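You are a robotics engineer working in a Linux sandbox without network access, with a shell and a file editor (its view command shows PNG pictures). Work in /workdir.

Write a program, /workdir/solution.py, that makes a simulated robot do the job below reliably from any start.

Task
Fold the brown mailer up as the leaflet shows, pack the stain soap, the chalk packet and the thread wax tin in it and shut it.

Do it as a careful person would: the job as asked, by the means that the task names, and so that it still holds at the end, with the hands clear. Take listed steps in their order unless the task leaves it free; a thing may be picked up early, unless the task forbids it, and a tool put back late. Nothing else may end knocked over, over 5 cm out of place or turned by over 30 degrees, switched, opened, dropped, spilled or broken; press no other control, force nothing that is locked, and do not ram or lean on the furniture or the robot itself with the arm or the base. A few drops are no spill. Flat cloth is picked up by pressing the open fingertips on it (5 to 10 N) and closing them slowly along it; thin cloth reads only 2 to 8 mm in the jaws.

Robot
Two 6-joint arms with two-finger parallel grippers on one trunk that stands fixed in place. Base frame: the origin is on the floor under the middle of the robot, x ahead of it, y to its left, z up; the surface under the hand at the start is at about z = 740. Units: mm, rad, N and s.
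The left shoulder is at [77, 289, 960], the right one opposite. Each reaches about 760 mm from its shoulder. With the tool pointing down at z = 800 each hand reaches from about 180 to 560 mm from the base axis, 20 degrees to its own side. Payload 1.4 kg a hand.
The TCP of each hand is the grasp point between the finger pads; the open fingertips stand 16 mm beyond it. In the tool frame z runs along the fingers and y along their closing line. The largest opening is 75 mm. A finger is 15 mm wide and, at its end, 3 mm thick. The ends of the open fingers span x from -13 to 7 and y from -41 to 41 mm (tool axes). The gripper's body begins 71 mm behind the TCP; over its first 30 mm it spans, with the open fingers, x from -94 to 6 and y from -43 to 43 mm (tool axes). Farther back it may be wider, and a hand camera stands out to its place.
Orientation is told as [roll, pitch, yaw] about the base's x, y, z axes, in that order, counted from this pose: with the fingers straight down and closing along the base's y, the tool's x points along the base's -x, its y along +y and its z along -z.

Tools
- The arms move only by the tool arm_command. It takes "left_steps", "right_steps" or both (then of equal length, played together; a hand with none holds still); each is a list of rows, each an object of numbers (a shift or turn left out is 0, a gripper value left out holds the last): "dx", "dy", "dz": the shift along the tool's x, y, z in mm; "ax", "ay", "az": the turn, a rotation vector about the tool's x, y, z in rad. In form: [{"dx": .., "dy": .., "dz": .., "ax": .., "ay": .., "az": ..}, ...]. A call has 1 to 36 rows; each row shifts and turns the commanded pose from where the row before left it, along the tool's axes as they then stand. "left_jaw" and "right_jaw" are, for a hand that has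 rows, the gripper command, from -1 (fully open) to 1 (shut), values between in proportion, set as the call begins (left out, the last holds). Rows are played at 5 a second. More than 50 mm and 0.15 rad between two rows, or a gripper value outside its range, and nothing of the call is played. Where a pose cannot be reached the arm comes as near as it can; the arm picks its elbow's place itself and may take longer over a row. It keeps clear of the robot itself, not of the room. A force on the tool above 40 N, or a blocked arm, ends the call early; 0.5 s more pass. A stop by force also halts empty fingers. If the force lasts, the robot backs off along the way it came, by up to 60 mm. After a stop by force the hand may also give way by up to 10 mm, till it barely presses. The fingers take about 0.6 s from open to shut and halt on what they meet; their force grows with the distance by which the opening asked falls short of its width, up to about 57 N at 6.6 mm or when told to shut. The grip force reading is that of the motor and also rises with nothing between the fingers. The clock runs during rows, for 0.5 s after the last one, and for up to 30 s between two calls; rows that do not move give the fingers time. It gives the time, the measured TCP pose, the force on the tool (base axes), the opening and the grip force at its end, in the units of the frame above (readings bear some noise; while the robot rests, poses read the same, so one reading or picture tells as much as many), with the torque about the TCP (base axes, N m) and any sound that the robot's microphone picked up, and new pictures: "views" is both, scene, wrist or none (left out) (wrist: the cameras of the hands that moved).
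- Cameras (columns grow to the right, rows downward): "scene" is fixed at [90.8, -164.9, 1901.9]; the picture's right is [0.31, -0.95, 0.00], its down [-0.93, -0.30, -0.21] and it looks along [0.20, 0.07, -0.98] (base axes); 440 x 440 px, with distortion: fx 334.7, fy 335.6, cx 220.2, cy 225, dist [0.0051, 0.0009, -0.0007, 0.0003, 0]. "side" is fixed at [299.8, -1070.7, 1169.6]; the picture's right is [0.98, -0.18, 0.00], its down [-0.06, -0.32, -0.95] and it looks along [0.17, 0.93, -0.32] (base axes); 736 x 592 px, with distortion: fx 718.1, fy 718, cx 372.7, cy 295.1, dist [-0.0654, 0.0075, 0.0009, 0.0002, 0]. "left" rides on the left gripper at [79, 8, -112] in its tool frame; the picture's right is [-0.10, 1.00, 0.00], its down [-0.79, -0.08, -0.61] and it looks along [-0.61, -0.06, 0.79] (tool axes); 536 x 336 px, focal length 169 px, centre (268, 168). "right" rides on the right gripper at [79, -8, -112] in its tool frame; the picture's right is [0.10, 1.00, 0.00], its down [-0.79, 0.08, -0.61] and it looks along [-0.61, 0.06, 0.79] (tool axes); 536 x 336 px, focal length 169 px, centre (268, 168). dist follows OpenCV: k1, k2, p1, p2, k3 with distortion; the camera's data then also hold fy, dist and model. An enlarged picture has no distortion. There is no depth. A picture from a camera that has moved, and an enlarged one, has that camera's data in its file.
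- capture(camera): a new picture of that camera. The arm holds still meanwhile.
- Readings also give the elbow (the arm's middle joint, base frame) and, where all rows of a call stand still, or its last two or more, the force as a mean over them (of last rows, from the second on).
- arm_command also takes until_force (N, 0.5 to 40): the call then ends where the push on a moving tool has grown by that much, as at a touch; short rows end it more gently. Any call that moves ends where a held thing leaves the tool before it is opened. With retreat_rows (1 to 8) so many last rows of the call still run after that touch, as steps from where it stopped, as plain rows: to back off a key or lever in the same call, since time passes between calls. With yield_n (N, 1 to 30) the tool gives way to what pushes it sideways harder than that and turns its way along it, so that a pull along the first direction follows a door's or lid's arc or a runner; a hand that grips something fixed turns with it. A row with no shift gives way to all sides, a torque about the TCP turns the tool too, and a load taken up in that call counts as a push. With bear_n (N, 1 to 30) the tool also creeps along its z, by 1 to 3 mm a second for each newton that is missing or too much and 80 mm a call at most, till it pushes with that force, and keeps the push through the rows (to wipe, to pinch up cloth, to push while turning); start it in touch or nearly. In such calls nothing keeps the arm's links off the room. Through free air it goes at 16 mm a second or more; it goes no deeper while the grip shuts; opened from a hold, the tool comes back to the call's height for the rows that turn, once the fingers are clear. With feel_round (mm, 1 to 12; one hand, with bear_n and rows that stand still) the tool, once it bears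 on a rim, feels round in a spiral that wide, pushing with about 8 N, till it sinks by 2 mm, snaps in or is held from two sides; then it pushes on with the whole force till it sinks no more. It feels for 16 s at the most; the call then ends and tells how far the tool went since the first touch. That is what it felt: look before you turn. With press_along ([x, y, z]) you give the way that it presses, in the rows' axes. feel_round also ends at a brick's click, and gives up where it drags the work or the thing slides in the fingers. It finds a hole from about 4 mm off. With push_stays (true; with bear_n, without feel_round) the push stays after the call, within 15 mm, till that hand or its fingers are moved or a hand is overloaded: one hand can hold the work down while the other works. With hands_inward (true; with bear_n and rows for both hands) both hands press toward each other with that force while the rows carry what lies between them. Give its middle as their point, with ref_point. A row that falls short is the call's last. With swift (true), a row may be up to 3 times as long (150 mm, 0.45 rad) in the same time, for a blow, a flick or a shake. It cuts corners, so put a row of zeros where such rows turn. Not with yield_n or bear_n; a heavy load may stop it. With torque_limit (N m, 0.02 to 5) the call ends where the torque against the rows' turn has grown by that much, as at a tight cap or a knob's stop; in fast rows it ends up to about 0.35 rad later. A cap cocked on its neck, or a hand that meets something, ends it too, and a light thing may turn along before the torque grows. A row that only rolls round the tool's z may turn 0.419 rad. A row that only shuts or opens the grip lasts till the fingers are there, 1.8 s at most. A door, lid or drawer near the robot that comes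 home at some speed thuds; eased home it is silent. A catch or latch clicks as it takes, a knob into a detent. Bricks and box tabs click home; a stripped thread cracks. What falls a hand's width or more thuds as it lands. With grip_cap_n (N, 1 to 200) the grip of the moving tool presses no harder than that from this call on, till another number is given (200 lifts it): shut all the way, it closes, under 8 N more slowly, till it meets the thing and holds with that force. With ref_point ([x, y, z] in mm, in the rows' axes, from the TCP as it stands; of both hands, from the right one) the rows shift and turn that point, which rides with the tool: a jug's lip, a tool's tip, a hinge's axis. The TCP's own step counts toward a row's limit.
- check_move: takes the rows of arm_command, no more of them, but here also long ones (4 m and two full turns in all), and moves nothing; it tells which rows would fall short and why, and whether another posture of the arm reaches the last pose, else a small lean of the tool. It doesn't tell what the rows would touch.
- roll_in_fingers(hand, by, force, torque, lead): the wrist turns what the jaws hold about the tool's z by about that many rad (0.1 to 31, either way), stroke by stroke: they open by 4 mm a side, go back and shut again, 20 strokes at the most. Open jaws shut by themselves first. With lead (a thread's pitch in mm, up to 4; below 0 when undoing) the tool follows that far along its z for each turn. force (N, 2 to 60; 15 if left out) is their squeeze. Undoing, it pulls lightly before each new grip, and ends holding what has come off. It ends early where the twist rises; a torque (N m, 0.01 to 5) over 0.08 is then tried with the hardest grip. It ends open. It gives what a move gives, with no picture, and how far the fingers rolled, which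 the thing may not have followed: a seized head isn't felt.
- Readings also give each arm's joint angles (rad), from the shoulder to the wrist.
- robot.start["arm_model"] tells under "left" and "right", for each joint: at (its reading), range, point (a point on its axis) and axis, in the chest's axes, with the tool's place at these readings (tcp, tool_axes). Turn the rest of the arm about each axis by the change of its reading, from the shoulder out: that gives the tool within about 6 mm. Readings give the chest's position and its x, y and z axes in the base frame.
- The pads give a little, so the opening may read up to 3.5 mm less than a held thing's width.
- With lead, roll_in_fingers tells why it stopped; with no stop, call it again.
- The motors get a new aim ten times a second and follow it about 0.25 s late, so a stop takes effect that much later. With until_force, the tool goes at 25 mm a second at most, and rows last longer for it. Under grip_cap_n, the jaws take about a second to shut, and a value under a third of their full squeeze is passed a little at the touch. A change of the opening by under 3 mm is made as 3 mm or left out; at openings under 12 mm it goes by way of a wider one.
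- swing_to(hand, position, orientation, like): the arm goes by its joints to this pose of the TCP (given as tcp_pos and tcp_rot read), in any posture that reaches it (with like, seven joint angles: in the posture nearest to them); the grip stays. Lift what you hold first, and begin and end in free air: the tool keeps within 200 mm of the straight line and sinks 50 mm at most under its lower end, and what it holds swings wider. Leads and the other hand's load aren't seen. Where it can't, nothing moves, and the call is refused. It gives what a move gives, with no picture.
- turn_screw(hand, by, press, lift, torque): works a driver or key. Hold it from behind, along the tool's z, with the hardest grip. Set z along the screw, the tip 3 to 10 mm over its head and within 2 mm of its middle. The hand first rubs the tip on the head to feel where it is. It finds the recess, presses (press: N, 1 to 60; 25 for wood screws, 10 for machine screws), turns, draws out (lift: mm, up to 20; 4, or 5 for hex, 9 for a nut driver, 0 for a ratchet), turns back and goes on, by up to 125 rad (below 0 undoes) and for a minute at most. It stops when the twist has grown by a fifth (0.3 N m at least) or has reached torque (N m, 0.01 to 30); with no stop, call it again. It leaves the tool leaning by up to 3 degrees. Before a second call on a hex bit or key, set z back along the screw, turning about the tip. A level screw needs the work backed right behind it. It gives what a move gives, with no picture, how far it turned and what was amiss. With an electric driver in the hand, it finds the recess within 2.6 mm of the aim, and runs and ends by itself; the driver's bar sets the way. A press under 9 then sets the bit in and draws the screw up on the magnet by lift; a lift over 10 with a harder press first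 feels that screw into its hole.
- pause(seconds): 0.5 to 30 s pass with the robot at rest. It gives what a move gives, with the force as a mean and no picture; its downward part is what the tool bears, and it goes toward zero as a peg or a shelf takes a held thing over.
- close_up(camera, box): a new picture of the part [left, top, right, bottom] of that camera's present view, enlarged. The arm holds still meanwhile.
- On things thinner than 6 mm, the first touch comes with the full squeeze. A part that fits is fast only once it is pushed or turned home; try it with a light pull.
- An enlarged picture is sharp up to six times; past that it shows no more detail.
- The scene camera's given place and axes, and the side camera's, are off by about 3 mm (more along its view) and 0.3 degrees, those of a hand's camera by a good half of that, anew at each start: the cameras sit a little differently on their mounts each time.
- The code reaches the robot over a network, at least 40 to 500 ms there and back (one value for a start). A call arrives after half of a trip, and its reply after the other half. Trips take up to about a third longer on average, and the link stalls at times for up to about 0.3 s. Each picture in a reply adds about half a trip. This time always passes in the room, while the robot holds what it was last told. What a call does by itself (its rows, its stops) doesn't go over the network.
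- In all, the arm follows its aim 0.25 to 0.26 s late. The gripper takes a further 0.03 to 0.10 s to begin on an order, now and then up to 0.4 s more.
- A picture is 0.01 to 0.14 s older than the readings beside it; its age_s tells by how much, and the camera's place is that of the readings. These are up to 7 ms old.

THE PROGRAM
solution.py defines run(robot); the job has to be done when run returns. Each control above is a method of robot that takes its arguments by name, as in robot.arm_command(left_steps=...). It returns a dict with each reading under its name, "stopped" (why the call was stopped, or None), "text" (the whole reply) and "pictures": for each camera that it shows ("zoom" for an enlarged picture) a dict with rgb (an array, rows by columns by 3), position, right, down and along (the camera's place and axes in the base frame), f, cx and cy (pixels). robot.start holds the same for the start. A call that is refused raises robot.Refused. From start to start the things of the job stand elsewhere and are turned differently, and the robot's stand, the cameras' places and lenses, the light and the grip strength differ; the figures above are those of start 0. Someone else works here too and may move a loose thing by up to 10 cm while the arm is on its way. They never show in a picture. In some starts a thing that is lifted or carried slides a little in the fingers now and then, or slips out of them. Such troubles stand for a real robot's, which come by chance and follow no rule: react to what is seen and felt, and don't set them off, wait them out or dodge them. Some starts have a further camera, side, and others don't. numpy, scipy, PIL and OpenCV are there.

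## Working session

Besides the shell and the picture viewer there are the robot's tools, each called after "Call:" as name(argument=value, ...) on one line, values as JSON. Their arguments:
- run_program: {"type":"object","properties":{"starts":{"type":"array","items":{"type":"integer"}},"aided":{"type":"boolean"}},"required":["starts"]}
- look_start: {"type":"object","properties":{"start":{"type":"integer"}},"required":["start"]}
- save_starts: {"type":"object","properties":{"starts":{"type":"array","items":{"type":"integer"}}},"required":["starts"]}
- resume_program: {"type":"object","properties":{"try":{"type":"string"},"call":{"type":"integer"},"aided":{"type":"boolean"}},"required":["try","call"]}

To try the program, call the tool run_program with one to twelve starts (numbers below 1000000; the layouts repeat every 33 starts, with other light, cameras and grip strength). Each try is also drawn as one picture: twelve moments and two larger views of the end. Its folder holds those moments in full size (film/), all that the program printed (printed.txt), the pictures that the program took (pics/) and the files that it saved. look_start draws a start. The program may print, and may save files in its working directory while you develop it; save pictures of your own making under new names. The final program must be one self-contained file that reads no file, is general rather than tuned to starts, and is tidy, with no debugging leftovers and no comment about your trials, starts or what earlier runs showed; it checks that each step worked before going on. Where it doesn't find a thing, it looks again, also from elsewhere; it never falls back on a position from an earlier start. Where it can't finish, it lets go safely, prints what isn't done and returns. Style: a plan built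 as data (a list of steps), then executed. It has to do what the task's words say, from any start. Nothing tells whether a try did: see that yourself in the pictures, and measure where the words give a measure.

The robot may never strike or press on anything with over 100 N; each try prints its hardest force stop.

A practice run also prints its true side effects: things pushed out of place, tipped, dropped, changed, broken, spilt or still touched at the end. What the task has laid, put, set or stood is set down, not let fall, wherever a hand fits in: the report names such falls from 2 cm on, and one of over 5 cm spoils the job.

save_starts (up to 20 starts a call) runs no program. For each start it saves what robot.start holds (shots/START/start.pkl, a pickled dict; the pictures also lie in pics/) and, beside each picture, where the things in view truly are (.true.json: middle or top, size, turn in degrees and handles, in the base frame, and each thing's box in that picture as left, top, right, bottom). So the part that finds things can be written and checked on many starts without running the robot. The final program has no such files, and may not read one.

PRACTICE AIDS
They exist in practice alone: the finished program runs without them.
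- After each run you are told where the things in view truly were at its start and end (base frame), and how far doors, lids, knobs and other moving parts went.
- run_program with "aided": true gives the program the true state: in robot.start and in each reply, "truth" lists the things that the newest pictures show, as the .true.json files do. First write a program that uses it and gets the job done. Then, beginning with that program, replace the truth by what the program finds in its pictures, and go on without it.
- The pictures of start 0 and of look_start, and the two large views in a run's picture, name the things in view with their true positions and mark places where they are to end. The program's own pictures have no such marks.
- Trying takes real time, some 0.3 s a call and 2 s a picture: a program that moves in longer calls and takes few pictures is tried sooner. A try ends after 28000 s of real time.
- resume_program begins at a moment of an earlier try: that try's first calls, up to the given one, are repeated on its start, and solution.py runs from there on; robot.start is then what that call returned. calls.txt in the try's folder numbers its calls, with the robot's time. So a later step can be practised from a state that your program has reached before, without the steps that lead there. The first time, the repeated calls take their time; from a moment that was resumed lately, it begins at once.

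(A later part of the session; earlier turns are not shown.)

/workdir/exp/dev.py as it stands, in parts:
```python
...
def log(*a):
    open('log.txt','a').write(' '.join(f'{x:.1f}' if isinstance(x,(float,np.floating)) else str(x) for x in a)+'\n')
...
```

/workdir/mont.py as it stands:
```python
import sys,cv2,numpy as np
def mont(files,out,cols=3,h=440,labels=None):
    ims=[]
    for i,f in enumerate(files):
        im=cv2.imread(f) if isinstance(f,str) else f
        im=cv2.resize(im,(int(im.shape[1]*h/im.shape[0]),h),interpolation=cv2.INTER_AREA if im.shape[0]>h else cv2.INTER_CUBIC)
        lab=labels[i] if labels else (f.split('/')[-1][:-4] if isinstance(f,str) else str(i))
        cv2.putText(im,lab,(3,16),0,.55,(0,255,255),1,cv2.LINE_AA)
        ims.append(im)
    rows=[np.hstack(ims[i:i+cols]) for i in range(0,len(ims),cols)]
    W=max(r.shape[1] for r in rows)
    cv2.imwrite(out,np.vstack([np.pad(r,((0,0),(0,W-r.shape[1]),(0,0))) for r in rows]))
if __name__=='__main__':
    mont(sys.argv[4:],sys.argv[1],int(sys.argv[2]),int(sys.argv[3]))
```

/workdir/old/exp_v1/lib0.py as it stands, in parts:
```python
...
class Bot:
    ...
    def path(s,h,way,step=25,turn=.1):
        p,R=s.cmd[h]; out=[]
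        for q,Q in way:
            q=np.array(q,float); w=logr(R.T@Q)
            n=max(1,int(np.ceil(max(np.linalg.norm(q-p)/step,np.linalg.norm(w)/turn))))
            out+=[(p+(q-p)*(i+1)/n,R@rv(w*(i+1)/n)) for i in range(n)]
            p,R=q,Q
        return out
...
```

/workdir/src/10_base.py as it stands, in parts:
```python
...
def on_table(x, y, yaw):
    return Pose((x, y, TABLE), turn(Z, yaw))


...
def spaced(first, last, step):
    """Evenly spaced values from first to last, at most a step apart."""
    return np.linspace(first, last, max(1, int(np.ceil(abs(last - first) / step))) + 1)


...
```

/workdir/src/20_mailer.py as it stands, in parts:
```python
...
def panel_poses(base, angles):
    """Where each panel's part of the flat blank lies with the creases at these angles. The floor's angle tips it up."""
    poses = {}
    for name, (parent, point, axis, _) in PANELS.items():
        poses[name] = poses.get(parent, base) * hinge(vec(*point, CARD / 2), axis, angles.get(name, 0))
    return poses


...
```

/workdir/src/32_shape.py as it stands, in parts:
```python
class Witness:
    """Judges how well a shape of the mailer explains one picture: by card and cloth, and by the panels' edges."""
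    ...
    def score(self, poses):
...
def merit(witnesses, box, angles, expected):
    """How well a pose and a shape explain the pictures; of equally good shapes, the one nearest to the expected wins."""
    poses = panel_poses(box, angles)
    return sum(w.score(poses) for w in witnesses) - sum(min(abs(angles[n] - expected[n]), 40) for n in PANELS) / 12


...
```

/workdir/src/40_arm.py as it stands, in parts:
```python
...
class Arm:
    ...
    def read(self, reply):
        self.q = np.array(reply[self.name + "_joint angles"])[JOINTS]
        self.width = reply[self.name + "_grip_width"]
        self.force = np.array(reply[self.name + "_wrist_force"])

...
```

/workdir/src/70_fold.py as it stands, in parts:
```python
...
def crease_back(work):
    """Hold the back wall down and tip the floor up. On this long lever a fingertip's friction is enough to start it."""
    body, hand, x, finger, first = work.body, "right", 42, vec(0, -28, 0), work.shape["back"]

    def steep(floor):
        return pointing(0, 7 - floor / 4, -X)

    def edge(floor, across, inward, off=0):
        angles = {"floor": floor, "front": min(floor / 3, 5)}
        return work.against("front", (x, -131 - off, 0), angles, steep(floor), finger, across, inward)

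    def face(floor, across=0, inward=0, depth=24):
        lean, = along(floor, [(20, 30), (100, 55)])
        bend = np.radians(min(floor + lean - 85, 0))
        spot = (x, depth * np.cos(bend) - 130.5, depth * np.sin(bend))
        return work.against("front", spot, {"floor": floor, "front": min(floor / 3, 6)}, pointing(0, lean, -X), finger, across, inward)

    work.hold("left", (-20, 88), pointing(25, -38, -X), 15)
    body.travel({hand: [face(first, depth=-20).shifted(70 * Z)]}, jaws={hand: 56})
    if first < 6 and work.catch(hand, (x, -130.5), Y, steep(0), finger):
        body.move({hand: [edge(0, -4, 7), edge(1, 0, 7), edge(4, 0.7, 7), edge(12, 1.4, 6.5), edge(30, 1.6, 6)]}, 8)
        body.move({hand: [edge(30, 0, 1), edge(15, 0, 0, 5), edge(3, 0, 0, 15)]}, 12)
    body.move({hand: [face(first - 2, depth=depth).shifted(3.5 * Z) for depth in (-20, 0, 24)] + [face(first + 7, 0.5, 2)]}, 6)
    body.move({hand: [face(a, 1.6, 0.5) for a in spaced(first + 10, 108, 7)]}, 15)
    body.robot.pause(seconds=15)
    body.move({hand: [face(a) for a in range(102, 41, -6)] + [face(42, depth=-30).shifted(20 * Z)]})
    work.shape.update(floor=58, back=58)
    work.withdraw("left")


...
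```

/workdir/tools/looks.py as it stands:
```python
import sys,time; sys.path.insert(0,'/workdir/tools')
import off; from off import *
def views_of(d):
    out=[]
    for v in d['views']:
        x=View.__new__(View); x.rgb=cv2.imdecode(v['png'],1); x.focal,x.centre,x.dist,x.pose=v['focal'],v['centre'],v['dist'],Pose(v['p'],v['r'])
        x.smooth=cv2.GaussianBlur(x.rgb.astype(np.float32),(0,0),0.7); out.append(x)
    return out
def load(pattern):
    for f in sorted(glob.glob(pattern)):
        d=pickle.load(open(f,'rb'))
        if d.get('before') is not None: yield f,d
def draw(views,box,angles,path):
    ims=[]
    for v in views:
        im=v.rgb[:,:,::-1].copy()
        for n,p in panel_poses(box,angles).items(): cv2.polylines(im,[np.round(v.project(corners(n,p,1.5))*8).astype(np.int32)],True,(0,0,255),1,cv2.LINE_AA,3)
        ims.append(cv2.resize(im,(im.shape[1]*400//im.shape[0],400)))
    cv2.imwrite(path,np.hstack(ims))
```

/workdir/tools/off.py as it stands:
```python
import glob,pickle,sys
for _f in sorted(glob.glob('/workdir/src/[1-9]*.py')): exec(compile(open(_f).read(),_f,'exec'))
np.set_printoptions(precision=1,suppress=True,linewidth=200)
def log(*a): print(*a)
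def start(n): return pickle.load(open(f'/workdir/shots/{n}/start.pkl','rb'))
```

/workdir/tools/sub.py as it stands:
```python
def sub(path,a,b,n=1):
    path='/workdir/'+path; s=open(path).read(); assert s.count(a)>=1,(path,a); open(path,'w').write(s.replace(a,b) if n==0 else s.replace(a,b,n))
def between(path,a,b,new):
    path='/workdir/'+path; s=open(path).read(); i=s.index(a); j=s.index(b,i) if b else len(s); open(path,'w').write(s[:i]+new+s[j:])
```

Call:
resume_program(try="122_start47", call=107, aided=true)

```text
start 47: the program ran to its end; ended at 275 s after 34 calls; force stops 0; side effects: none; picture: runs/123_start47/film.png
truly, at the start (base frame, mm): brown mailer middle [464.0, -52.0, 741.0], turned 4.0 degrees; stain soap middle [251.0, 278.0, 749.0], turned -108.0 degrees; brown mailer inside top [464.0, -48.0, 743.0], turned 4.0 degrees; chalk packet middle [346.0, 364.0, 748.0], turned -63.0 degrees; thread wax tin middle [315.0, -324.0, 748.0], turned 17.0 degrees; brown mailer left front ear middle [343.0, -154.0, 741.0], turned to -0.0 degrees (shut 90.0, open 0.0); brown mailer left outer wall middle [326.0, -60.0, 741.0], turned to 0.0 degrees (shut 90.0, open 0.0); brown mailer left wall top middle [288.0, -63.0, 741.0], turned to 0.0 degrees (shut 90.0, open 0.0); brown mailer left lid wing middle [334.0, 131.0, 741.0], turned to 0.0 degrees (shut 90.0, open 0.0); brown mailer left inner wall middle [251.0, -65.0, 741.0], turned to 0.0 degrees (shut 90.0, open 0.0); brown mailer tuck flap middle [446.0, 229.0, 741.0], turned to -0.0 degrees (shut 90.0, open 0.0); brown mailer lid middle [452.0, 138.0, 741.0], turned to -0.0 degrees (shut 90.0, open 0.0); brown mailer left back ear middle [331.0, 35.0, 741.0],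 turned to 0.0 degrees (shut 90.0, open 0.0); brown mailer front wall middle [470.0, -147.0, 741.0], turned to 0.0 degrees (shut 90.0, open 0.0); brown mailer back wall middle [458.0, 44.0, 741.0], turned to -0.0 degrees (shut 90.0, open 0.0); brown mailer right lid wing middle [570.0, 146.0, 741.0], turned to 0.0 degrees (shut 90.0, open 0.0)
truly, at the end (base frame, mm): brown mailer middle [440.0, 35.0, 794.0], turned -28.0 degrees; stain soap middle [414.0, 464.0, 749.0], turned -155.0 degrees; brown mailer inside top [442.0, 38.0, 791.0], turned -28.0 degrees; chalk packet middle [346.0, 364.0, 748.0], turned -63.0 degrees; thread wax tin middle [315.0, -324.0, 748.0], turned 17.0 degrees; brown mailer left front ear middle [304.0, 51.0, 873.0], turned to 0.2 degrees (shut 90.0, open 0.0); brown mailer left inner wall middle [253.0, 137.0, 794.0], turned to -0.0 degrees (shut 90.0, open 0.0); brown mailer left wall top middle [286.0, 119.0, 794.0], turned to -0.0 degrees (shut 90.0, open 0.0); brown mailer left outer wall middle [319.0, 101.0, 794.0], turned to 0.8 degrees (shut 90.0, open 0.0); brown mailer left back ear middle [359.0, 154.0, 742.0], turned to 0.9 degrees (shut 90.0, open 0.0); brown mailer front wall middle [416.0, -10.0, 874.0], turned to 1.2 degrees (shut 90.0, open 0.0); brown mailer left lid wing middle [413.0, 234.0, 742.0], turned to 0.3 degrees (shut 90.0, open 0.0); brown mailer right front ear middle [529.0, -70.0, 873.0], turned to 0.1 degrees (shut 90.0, open 0.0); brown mailer lid middle [517.0, 178.0, 742.0], turned to 0.5 degrees (shut 90.0, open 0.0); brown mailer back wall middle [473.0, 95.0, 742.0], turned to 56.7 degrees (shut 90.0, open 0.0); brown mailer tuck flap middle [560.0, 258.0, 742.0], turned to 0.1 degrees (shut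 90.0, open 0.0)
truly, parts that move: brown mailer left front ear turns from 90 (shut) to 0 (open) degrees: -0 at the start, -0 to 0.2 on the way, 0.2 at the end; brown mailer left outer wall turns from 90 (shut) to 0 (open) degrees: 0 at the start, 0 to 2.3 on the way, 0.8 at the end; brown mailer left wall top turns from 90 (shut) to 0 (open) degrees: 0 at the start, 0 to 0 on the way, -0 at the end; brown mailer left lid wing turns from 90 (shut) to 0 (open) degrees: 0 at the start, 0 to 0.3 on the way, 0.3 at the end; brown mailer left inner wall turns from 90 (shut) to 0 (open) degrees: 0 at the start, 0 to 0 on the way, -0 at the end; brown mailer tuck flap turns from 90 (shut) to 0 (open) degrees: -0 at the start, -0 to 0.2 on the way, 0.1 at the end; brown mailer lid turns from 90 (shut) to 0 (open) degrees: -0 at the start, -0.1 to 0.6 on the way, 0.5 at the end; brown mailer left back ear turns from 90 (shut) to 0 (open) degrees: 0 at the start, -1.8 to 1.2 on the way, 0.9 at the end
```

```bash
cd /workdir && cut -c1-200 runs/123_start47/log.txt; ls runs/123_start47/*.jpg; python3 mont.py v/a.png 4 380 runs/123_start47/s00[2-9]*.jpg
```

```text
     l tip [-22.6  87.4   7.7] miss [-2.6 -0.6  4.7] read [  4.5  -5.6 -22.4] felt w 0.0
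     r tip [ 44.2  29.4 180.1] miss [ 2.2 -5.4 -3.2] read [ 3.1  8.5 -0.3] felt w 56.1
     l tip [-22.1  87.5   7.7] miss [-2.1 -0.5  4.7] read [  2.7  -4.2 -19.7] felt w 0.0
     r tip [ 44.3  51.  186. ] miss [ 2.3 -3.  -2.5] read [ 2.8  6.5 -0.4] felt w 56.1
[120] tip: floor=79(0) front=5(0) back=79(0) Louter=2 Router=2 | box 451 56 -28 tilt 79 err -30.8 -40.6 -0.5
   joints lag [ 1.6  5.8  2.5 -2.9  8.5 -1.9]
     l tip [-22.6  87.4   6.9] miss [-2.6 -0.6  3.9] read [  3.1  -4.5 -20.2] felt w 0.0
     r tip [ 43.1  67.9 184.8] miss [ 1.1 -5.6 -6.3] read [ 3.7  6.9 -0.7] felt w 56.1
[123] tip: floor=85(0) front=4(0) back=85(0) Louter=2 Router=2 | box 454 62 -28 tilt 85 err -33.8 -46.6 -0.5
   joints lag [ 1.6  5.7  2.5 -2.9  8.5 -1.9]
     l tip [-22.6  87.4   6.9] miss [-2.6 -0.6  3.9] read [  3.4  -5.  -21.2] felt w 0.0
     r tip [ 42.6  85.8 181.8] miss [ 0.6 -7.4 -9.3] read [ 3.4  8.4 -0.4] felt w 56.1
[126] tip: floor=92(0) front=4(0) back=92(0) | box 457 68 -28 tilt 92 err -36.8 -52.6 -0.5
   joints lag [ 1.6  5.7  2.5 -2.9  8.5 -1.9]
     l tip [-22.6  87.4   6.9] miss [-2.6 -0.6  3.9] read [  4.4  -6.  -22.5] felt w 0.0
     r tip [ 40.7 103.9 174.5] miss [ -1.3  -8.8 -14.2] read [ 3.6  7.9 -0.5] felt w 56.1
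[129] tip: floor=100(0) front=4(0) back=99(0) | box 461 75 -28 tilt 100 err -40.8 -59.6 -0.5
   joints lag [ 1.6  5.7  2.5 -2.9  8.5 -1.9]
     l tip [-22.1  87.5   7.7] miss [-2.1 -0.5  4.7] read [  3.   -5.1 -21.8] felt w 0.0
     r tip [ 44.8 126.6 172.3] miss [  2.8  -5.9 -10.8] read [4.3 9.1 0.1] felt w 56.1
[132] tip: floor=108(0) front=4(0) back=107(0) | box 465 82 -28 tilt 108 err -44.8 -66.6 -0.5
   joints lag [ 1.6  5.8  2.5 -2.9  8.5 -1.9]
[141] crease_back: floor=57 front=1 back=57 Lbe=1 | box 440 35 -28 tilt 57 err -4.6 3.3 0.1
END calls 141
runs/123_start47/s000_tip.jpg
runs/123_start47/s001_tip.jpg
runs/123_start47/s002_tip.jpg
runs/123_start47/s003_tip.jpg
runs/123_start47/s004_tip.jpg
runs/123_start47/s005_tip.jpg
runs/123_start47/s006_tip.jpg
runs/123_start47/s007_tip.jpg
runs/123_start47/s008_tip.jpg
runs/123_start47/s009_tip.jpg
runs/123_start47/s010_crease_back.jpg
```

View /workdir/v/a.png

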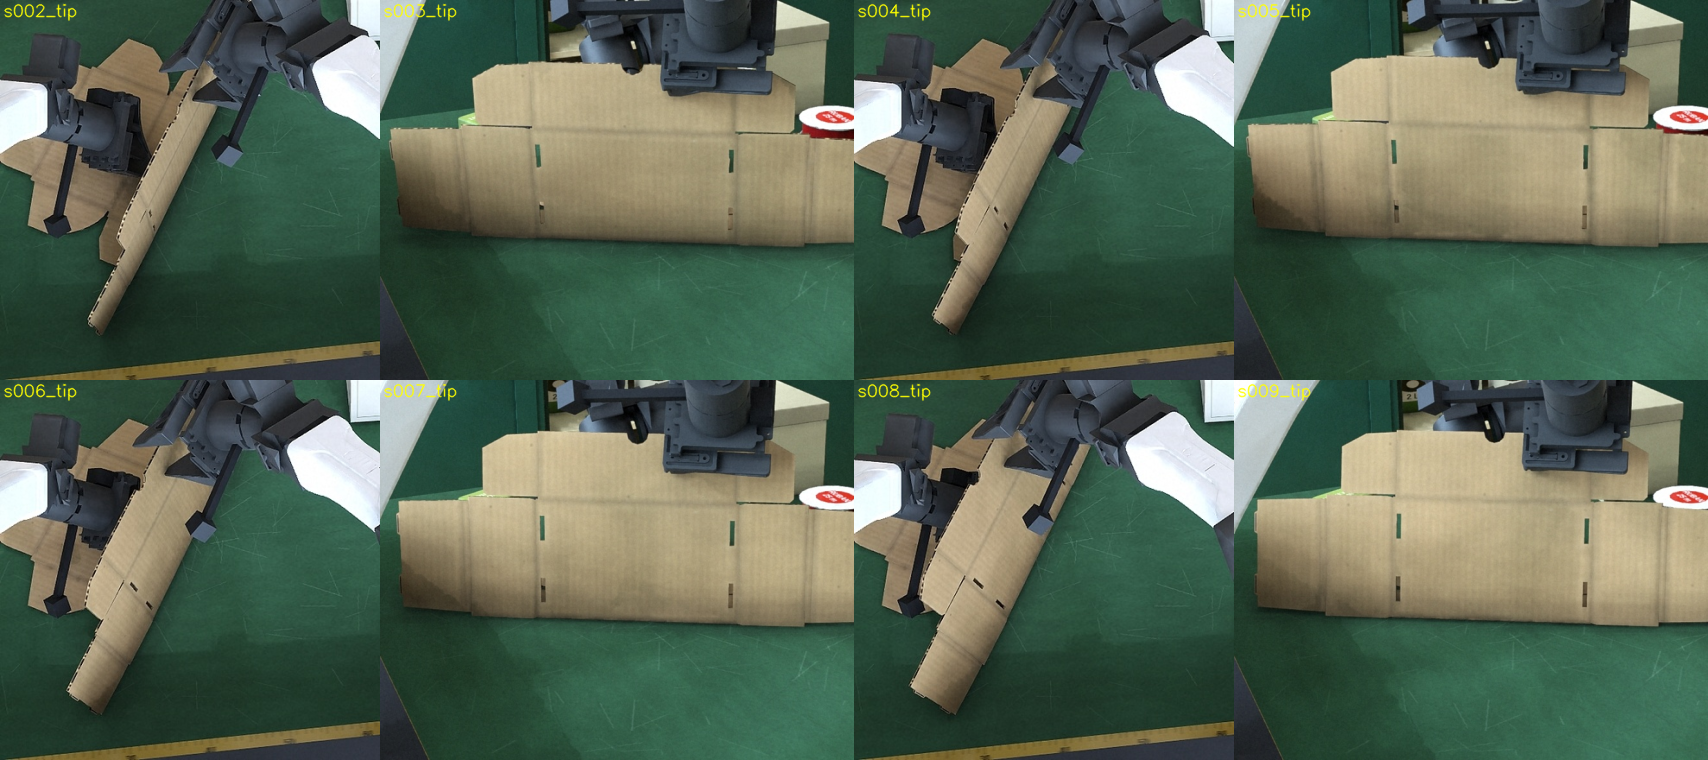

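```bash
cd /workdir && python3 - <<'EOF'
import sys; sys.path.insert(0,'tools')
from sub import *
sub('src/70_fold.py','for a in spaced(first + 10, 108, 7)]}, 15)','for a in spaced(first + 10, 108, 7)]}, 7)')
EOF
grep -n -B22 -A5 "TROUBLE in roll" runs/122_start49/log.txt | sed -E 's/ felt.*w / w /' | cut -c1-230
```

```text
144-    389 curl_flap:1646 r tip [245.8  -9.9  28.4] miss [-2.7 -1.9  0.2] read [ 0.2  0.  -3.6] w 40.0
145-    390 curl_flap:1647 r tip [277.  -11.9  13.6] miss [ 2.  -1.9 -3.4] read [ 1.5  4.  -0.7] w 0.0
146-    391 curl_flap:1648 r tip [259.1 -12.4   8.6] miss [ 4.1 -2.4 -0.3] read [-1.8  0.3 -2.5] w 0.0
147-    392 curl_flap:1648 r tip [238.3 -13.6   7.9] miss [ 0.3 -3.6 -1.1] read [-5.3 -3.6  2.1] w 0.0
148-    393 curl_flap:1650 r tip [230.5 -10.8  30.6] miss [-1.4 -0.8  0.9] read [-3.8 -3.6  2. ] w 0.0
149-    394 curl_flap:1650 r tip [216.1 -10.4  57.4] miss [-3.4 -0.4  1.6] read [-2.7 -4.5  1.1] w 0.0
150-    395 curl_flap:1650 r tip [204.8 -10.4  75.2] miss [-0.9 -1.4 -0.6] read [-3.4 -4.1  1.5] w 14.8
151-    396 curl_flap:1650 r tip [185.9 -10.4  89.6] miss [ 1.7 -7.  -2.7] read [-3.1 -4.1  0.6] w 31.7
152-    397 curl_flap:1650 r tip [159.5   1.6  99.6] miss [ 0.7 -0.3  0.2] read [-2.7 -4.   0.1] w 47.5
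153-    398 curl_flap:1650 r tip [131.    6.2  97.5] miss [ 1.  -1.1 -0.7] read [-2.3 -2.8 -0.7] w 59.8
154-    399 roll_side:1697 r tip [100.5  13.9  84.4] miss [ 3.4 -1.1 -1.3] read [-1.4 -0.8 -4.4] w 59.8
155-    400 roll_side:1697 r tip [91.2 13.6 77.9] miss [ 3.2 -1.4 -6.7] read [-1.9  1.1  2.3] w 59.8
156-    401 roll_side:1697 r tip [89.6 13.6 75.2] miss [ 5.8 -1.4 -6. ] read [-1.5 -1.   1.4] w 59.8
157-    402 roll_side:1697 r tip [87.9 13.4 70.5] miss [ 6.6 -1.6 -4.1] read [-2.4  2.  -3.5] w 59.8
158-    403 roll_side:1697 r tip [79.3  7.  59.3] miss [-1.3 -8.  -4.4] read [-3.1  2.6 -2.6] w 56.9
159-    404 roll_side:1697 r tip [80.  10.5 50. ] miss [-2.  -4.5 -1.8] read [-3.4  3.5 -3.9] w 51.8
160-    405 roll_side:1697 r tip [82.3 13.6 42.5] miss [-2.9 -1.4  0.4] read [-3.7  3.7 -4.4] w 45.0
161-    406 roll_side:1697 r tip [81.1 17.9 37. ] miss [-4.8  2.9  4.6] read [-3.1  4.7 -3.8] w 44.3
162-    407 roll_side:1697 r tip [83.9 20.  31.4] miss [-2.6  5.   5.1] read [-3.3  1.9 -4. ] w 39.6
163-    408 roll_side:1700 l tip [-57.  -60.7  44.7] miss [1.  3.  0.8] read [  0.9   1.9 -13.1] w 2.5
164-    409 squeeze:1673 r tip [89.9 20.  30.6] miss [-2.1  5.   3.6] read [-3.5  1.4  0.7] w 27.4
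165-    410 squeeze:1674 r tip [94.8 20.3 30.5] miss [-3.7  5.3  7.5] read [-2.1  2.7 -7.5] w 14.4
166:[410] TROUBLE in roll_side_r : <run_path>.Failed: the right side wall does not fold shut @ ['roll_side:1701', 'squeeze:1676']
167-     l tip [-57.  -60.8  44.7] miss [1.  2.9 0.8] read [  1.1   1.  -11.6] w 2.5
168-     r tip [94.8 20.3 30.5] miss [-3.7  5.3  7.5] read [-2.1  2.7 -7.5] w 14.4
169-[412] trouble: front=86 back=86 Lfe=92 Rfe=92 Lbe=89 Rbe=92 Router=90(50) Rtop=72(30) Rinner=101(45) | box 384 8 -89 tilt 0 err 2.5 -10.3 -1.3
170-[424] roll_side_r: front=86 back=86 Lfe=92 Rfe=90(78) Lbe=89(93) Router=90 Rtop=69(65) Rinner=109(120) | box 384 8 -89 tilt 0 err 6.6 -9.0 -0.3
171-    429 roll_side:1687 l tip [-187.5  -13.6  129.6] miss [ 2.5  6.4 -0.4] read [-0.7 -2.7  0.7] w 0.0
--
203-    484 curl_flap:1646 l tip [-247.2  -10.5   27.6] miss [ 1.3 -2.5 -0.5] read [-0.8 -0.2 -1.7] w 40.0
204-    485 curl_flap:1647 l tip [-277.9   -9.9   12.9] miss [-2.9  0.1 -4.1] read [-2.2  3.9 -1. ] w 0.0
205-    486 curl_flap:1648 l tip [-258.5  -14.     8.5] miss [-3.5 -4.  -0.5] read [ 1.2 -0.  -2.9] w 0.0
206-    487 curl_flap:1648 l tip [-237.7  -14.5    6. ] miss [ 0.3 -4.5 -3. ] read [ 4.3 -2.7  1.3] w 0.0
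207-    488 curl_flap:1650 l tip [-231.4   -8.7   29.6] miss [ 0.6  1.3 -0.1] read [ 3.2 -3.3  2.1] w 0.0
208-    489 curl_flap:1650 l tip [-216.7   -9.1   58.2] miss [2.7 0.9 2.4] read [ 2.3 -4.9  1.7] w 0.0
209-    490 curl_flap:1650 l tip [-205.6   -9.6   75.6] miss [ 0.1 -0.5 -0.3] read [ 3.7 -3.1  2.4] w 14.8
210-    491 curl_flap:1650 l tip [-184.8  -10.7   90.7] miss [-0.6 -7.3 -1.7] read [ 3.3 -2.6 -0.1] w 31.7
211-    492 curl_flap:1650 l tip [-157.9   -1.9   99.1] miss [ 0.8 -3.8 -0.3] read [ 1.9 -3.7  0.6] w 47.5
212-    493 curl_flap:1650 l tip [-130.6    5.8   96.9] miss [-0.5 -1.4 -1.3] read [ 1.1 -3.3  0.9] w 59.8
213-    494 roll_side:1697 l tip [-99.6  13.8  87.3] miss [-2.6 -1.2  1.6] read [ 1.6 -0.5 -4.3] w 59.8
214-    495 roll_side:1697 l tip [-90.2  13.2  80. ] miss [-2.2 -1.8 -4.6] read [ 1.3 -1.6  0.8] w 59.8
215-    496 roll_side:1697 l tip [-87.7  12.7  74.3] miss [-3.8 -2.3 -6.9] read [1.6 0.3 1.7] w 59.8
216-    497 roll_side:1697 l tip [-86.6  12.9  69.8] miss [-5.3 -2.1 -4.8] read [ 1.5  1.2 -1.6] w 59.8
217-    498 roll_side:1697 l tip [-82.7  10.5  60. ] miss [-2.1 -4.5 -3.8] read [ 3.3  2.5 -3. ] w 56.9
218-    499 roll_side:1697 l tip [-81.1  10.6  50.4] miss [ 0.9 -4.4 -1.4] read [ 2.5  3.3 -2.6] w 51.8
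219-    500 roll_side:1697 l tip [-83.7  14.   42.6] miss [ 1.5 -1.   0.5] read [ 2.5  3.7 -3. ] w 45.0
220-    501 roll_side:1697 l tip [-81.3  18.5  37.5] miss [4.7 3.5 5. ] read [ 2.9  2.8 -3. ] w 45.4
221-    502 roll_side:1697 l tip [-83.   21.   31.4] miss [3.5 6.  5.1] read [ 2.3  1.5 -3.6] w 41.4
222-    503 roll_side:1700 r tip [ 55.7 -65.   44.3] miss [-2.3 -1.2  0.4] read [ -2.4   0.2 -13.5] w 2.5
223-    504 squeeze:1673 l tip [-89.8  21.2  30.5] miss [2.2 6.2 3.5] read [0.8 1.2 0.8] w 26.3
224-    505 squeeze:1674 l tip [-93.9  21.7  30.6] miss [4.6 6.7 7.6] read [ 2.5  5.2 -8.8] w 15.8
225:[505] TROUBLE in roll_side_l : <run_path>.Failed: the left side wall does not fold shut @ ['roll_side:1701', 'squeeze:1676']
226-     l tip [-93.9  21.7  30.6] miss [4.6 6.7 7.6] read [ 2.5  5.2 -8.8] w 15.8
227-     r tip [ 55.9 -64.8  44.2] miss [-2.1 -1.   0.3] read [ -1.7   1.3 -11.4] w 2.5
228-[507] trouble: front=87 back=88 Lfe=90 Rfe=90 Lbe=90 Louter=90(50) Ltop=74(30) Linner=96(45) Router=90 Rtop=88 Rinner=91 | box 388 13 -89 tilt 0 err 6.1 -8.0 0.8
229-[519] roll_side_l: front=86(90) Lfe=89(85) Rfe=90 Louter=52 Ltop=58(66) Linner=52(44) Router=90 Rtop=88 Rinner=91 | box 388 13 -89 tilt 0 err 6.7 -9.3 0.3
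230-    526 roll_side:1690 l tip [-217.9   12.5   58.3] miss [-1.1 -2.5 -4.9] read [-0.7  3.4 -1.8] w 60.1
```

```bash
cd /workdir && grep -n -B26 -A3 "TROUBLE in fold_ears" runs/122_start76/log.txt | sed -E 's/ felt.*w / w /' | cut -c1-200 | head -70
```

```text
57-[240] hold: front=86 back=74(83) Lfe=-8 Rfe=-8 Lbe=-11 Rbe=159(-10) | box 388 2 -91 tilt 0 err 5.3 0.5 1.5
58-    242 fold_ear:1588 r tip [165.1   4.9  46.5] miss [-2.4 -3.5 -5.4] read [ 0.7 -3.9  3.6] w 0.0
59-    244 fold_ear:1583 r tip [ 193.5 -104.3   35.8] miss [ -0.3 -14.6  -3. ] read [ 2.  -1.3 -1.5] w 0.0
60-    245 fold_ear:1584 r tip [145.4 -93.3  14.3] miss [ 1.6 -3.6  0.5] read [-1.4 -0.6 -2.8] w 0.0
61-    246 fold_ear:1584 r tip [142.7 -80.2  17.2] miss [-2.   2.6  3. ] read [-1.3  2.8 -2.6] w 0.0
62-    247 fold_ear:1584 r tip [142.7 -74.2  16.1] miss [-2.9  1.7  1.4] read [ 0.1  3.5 -2.4] w 0.0
63-    248 fold_ear:1584 r tip [147.  -62.6  15.5] miss [-0.4  3.5  0.3] read [ 1.   3.6 -1.9] w 0.0
64-    249 fold_ear:1584 r tip [146.4 -59.7  15.7] miss [-0.9 -2.1 -0.1] read [ 1.   4.5 -2.8] w 0.0
65-    250 fold_ear:1584 r tip [144.6 -50.8  15.5] miss [-1.1 -1.8 -0.8] read [ 0.7  4.3 -2.8] w 0.0
66-    251 fold_ear:1584 r tip [142.8 -43.6  15.3] miss [ 0.3 -2.5 -1.5] read [ 0.2  4.2 -2.8] w 0.0
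67-    252 fold_ear:1584 r tip [139.5 -30.9  17.2] miss [ 1.5  2.9 -0. ] read [ 0.4  4.5 -2.4] w 0.0
68-    253 fold_ear:1584 r tip [135.  -24.   16.7] miss [ 2.7  3.4 -0.9] read [ 0.1  4.5 -2.4] w 0.0
69-    254 fold_ear:1584 r tip [130.  -18.7  18.2] miss [4.6 3.5 0.3] read [-1.2  3.4 -1.7] w 0.0
70-    255 fold_ear:1584 r tip [119.1 -19.   18.9] miss [ 1.4 -0.7  0.7] read [-1.2  4.1 -1.6] w 0.0
71-    256 fold_ear:1584 r tip [109.2 -16.9  17.7] miss [-0.2 -1.1 -0.7] read [-1.6  2.7 -1.9] w 0.0
72-    257 fold_ear:1584 r tip [102.3 -15.9  18.5] miss [ 1.4 -1.   0.1] read [-2.2  4.4 -2.2] w 0.0
73-    258 fold_ear:1584 r tip [ 92.4 -18.4  18. ] miss [ 0.1 -2.9 -0.4] read [-2.4  3.2 -1.5] w 0.0
74-    259 fold_ear:1584 r tip [ 83.8 -20.7  17.9] miss [-0.1 -3.  -0.3] read [-1.8  3.5 -1.6] w 0.0
75-    260 fold_ear:1584 r tip [ 76.5 -23.4  17.7] miss [ 0.4 -2.1 -0.3] read [-2.   3.8 -2.1] w 0.0
76-    261 fold_ear:1584 r tip [ 69.5 -25.6  15.9] miss [ 0.4  0.6 -1.8] read [-0.9 -1.1 -3.1] w 0.0
77-    262 fold_ear:1584 r tip [ 65.  -29.2  16.5] miss [ 1.9  3.3 -0.8] read [-6.  -3.7 -8.1] w 0.0
78-     l tip [-152.8  -14.7    5.3] miss [ 2.2 -4.6  2.3] read [  4.6   2.9 -22.8] w 0.0
79-     r tip [ 65.  -29.2  16.5] miss [ 1.9  3.3 -0.8] read [-6.  -3.7 -8.1] w 0.0
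80-[263] hold: front=82(86) back=72(83) Lfe=-8 Rfe=140(-8) Lbe=-11 Rbe=95(89) | box 389 2 -91 tilt 0 err 4.3 0.5 1.5
81-    265 fold_ear:1588 r tip [159.7 -34.3  53.7] miss [-3.  -1.8 -4.6] read [ 0.4 -2.2  2.9] w 0.0
82-[273] fold_ears_r: front=82(70) back=72 Lfe=-8(-2) Rfe=82(2) Rbe=95 | box 389 1 -91 tilt 0 err 0.4 -1.5 0.0
83:[273] TROUBLE in fold_ears_r : <run_path>.Failed: the right front ear stands at 2 degrees @ []
84-     l tip [-249.4 -114.3  299.6] miss [-0.7 -0.6 -0.4] read [0.9 0.3 3.3] w 75.0
85-     r tip [ 252.4 -105.2  300.9] miss [ 1.1 -0.   0.9] read [-1.8 -0.7 -1.5] w 74.7
86-[275] trouble: front=82(70) back=72 Lfe=-8(-2) Rfe=82(2) Rbe=95 | box 389 1 -91 tilt 0 err 0.4 -1.5 0.0
```

```bash
cd /workdir && for d in runs/118_* runs/120_* runs/122_*; do echo -n "$(basename $d): "; grep -E "squeeze:16" $d/log.txt | awk 'NR%3==2' | head -0; python3 - $d <<'EOF'
import sys,re
L=open(sys.argv[1]+'/log.txt').read().split('\n')
out=[]
for i,l in enumerate(L):
    if 'squeeze:' in l and 'squeeze:' in L[i-1] and 'squeeze:' not in L[i-2]:
        n=lambda l:[float(x) for x in re.findall(r'-?\d+\.\d*',l.split('tip')[1])]
        a=n(l); b=n(L[i-1]); out.append('%s z%.0f/%.0f y%.0f w%.1f/%.1f'%(l.split()[2],b[2],a[2],a[1],b[-1],a[-1]))
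print(' | '.join(out))
EOF
done
```

```text
118_start0: r z28/28 y20 w27.0/8.4 | l z30/31 y24 w27.4/8.4
118_start10: r z29/30 y20 w28.6/8.4 | l z30/30 y24 w27.8/8.6
118_start12: r z28/28 y19 w26.6/8.6 | l z30/31 y22 w28.4/8.6
118_start13: r z29/30 y22 w26.2/8.6 | r z28/28 y21 w28.2/8.6 | l z30/32 y23 w27.2/8.6
118_start14: r z30/31 y22 w27.9/8.5 | l z30/31 y24 w27.2/8.5
118_start15: r z28/29 y20 w28.1/8.6 | l z30/31 y23 w26.3/8.6
118_start16: r z29/30 y22 w27.9/8.7 | l z30/29 y22 w27.0/8.8
118_start17: r z28/29 y21 w28.1/8.6 | l z33/33 y25 w26.5/8.6 | l z28/24 y17 w28.1/8.6
118_start18: r z29/29 y19 w28.2/8.7 | l z31/32 y23 w26.4/8.7
118_start19: r z29/30 y21 w27.7/8.7 | l z29/31 y23 w26.6/8.4
118_start5: r z30/29 y19 w27.8/8.4 | l z31/31 y23 w27.8/8.6
118_start9: r z29/28 y18 w26.7/8.5 | l z32/32 y22 w26.9/8.5
120_start33: r z28/28 y20 w26.8/8.6 | l z30/31 y24 w29.0/8.6
120_start34: 
120_start35: r z28/28 y18 w27.8/8.4 | l z32/33 y23 w28.1/8.5
120_start36: r z28/28 y17 w27.8/8.4 | l z29/30 y21 w28.1/8.6
120_start37: r z28/29 y20 w27.9/8.5 | l z31/32 y23 w27.2/8.6
120_start39: r z28/30 y21 w29.1/8.6 | l z32/32 y22 w26.9/8.6
120_start40: r z27/26 y18 w29.2/8.5 | l z31/31 y22 w26.6/8.5
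120_start41: r z29/30 y22 w27.1/8.5 | l z31/31 y23 w26.7/8.5
120_start43: r z28/30 y23 w27.2/8.7 | l z30/30 y24 w27.2/8.7
120_start44: r z31/31 y22 w27.7/8.6 | l z32/32 y22 w27.7/8.6
120_start45: r z29/30 y20 w27.3/8.4 | l z31/31 y22 w27.1/8.6
120_start46: r z29/30 y21 w26.5/8.6 | l z30/31 y23 w28.1/8.6
122_start34: r z28/28 y18 w28.1/8.6 | l z31/32 y22 w26.6/8.6
122_start38: r z29/30 y22 w28.0/8.8 | l z29/30 y20 w27.6/8.8
122_start42: r z30/29 y20 w27.7/8.6 | l z30/30 y23 w27.3/8.6
122_start47: r z26/26 y20 w27.9/8.4 | l z31/31 y22 w28.5/8.7
122_start48: r z29/30 y22 w26.6/8.4 | l z29/30 y21 w26.6/8.4
122_start49: r z31/30 y20 w27.4/14.4 | r z30/31 y23 w27.0/8.6 | l z30/31 y22 w26.3/15.8 | l z30/31 y23 w28.1/8.6
122_start50: r z27/27 y19 w26.6/8.4 | l z31/32 y26 w26.4/8.7
122_start51: r z30/32 y24 w26.4/8.4 | l z30/30 y22 w26.4/8.7
122_start52: r z29/31 y24 w27.3/8.8 | l z30/30 y22 w26.9/8.8
122_start67: r z30/29 y20 w26.8/8.5 | l z29/30 y23 w27.6/8.6
122_start7: r z29/29 y20 w26.4/8.4 | l z30/31 y23 w27.3/8.7
122_start76: r z29/30 y22 w26.7/8.7 | l z31/32 y24 w27.0/8.7
```

```bash
cd /workdir && cat > tools/one.py <<'EOF'
import sys; sys.path.insert(0,'/workdir/tools')
from looks import *
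d=pickle.load(open(sys.argv[1],'rb')); views=views_of(d)
box=on_table(*d['box'][0][:2],d['box'][1]); print(d['before'][3]); print({k:v for k,v in d['before'][2].items() if v}); print({k:v for k,v in d['shape'].items() if v}); print({k:round(v) for k,v in d['angles'].items() if abs(v)>1})
draw(views,box,d['shape'],'v/a.png')
W=[Witness(v,box) for v in views]; exp=d['before'][2]
true={**d['shape'],**{k:v for k,v in d['angles'].items() if k in d['before'][3]}}
for nm,s in (('fit',d['shape']),('true',true)): print(nm,[round(w.score(panel_poses(box,s)),1) for w in W],merit(W,box,s,exp))
draw(views,box,true,'v/b.png')
cv2.imwrite('v/a.png',np.vstack([cv2.imread('v/a.png'),cv2.imread('v/b.png')]))
EOF
python3 tools/one.py runs/122_start76/look_0273.pkl
```

```text
('right back ear', 'right front ear')
{'front': np.float64(86.5), 'back': np.float64(83.0), 'lid': np.float64(2.0), 'left front ear': np.float64(-9.5), 'left back ear': np.float64(-9.5), 'right front ear': 89, 'right back ear': 89}
{'front': np.float64(69.5), 'back': np.float64(72.0), 'lid': np.float64(0.5), 'left front ear': np.float64(-1.5), 'left back ear': np.float64(-8.5), 'right front ear': np.float64(1.5), 'right back ear': np.float64(95.0)}
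{'left front ear': -8, 'right front ear': 82, 'left top': 1, 'right back ear': 95, 'back': 72, 'front': 82}
fit [np.float64(711.0), np.float64(583.9), np.float64(584.3)] 1872.1202162565512
true [np.float64(709.6), np.float64(581.3), np.float64(573.2)] 1859.8233169493647
```

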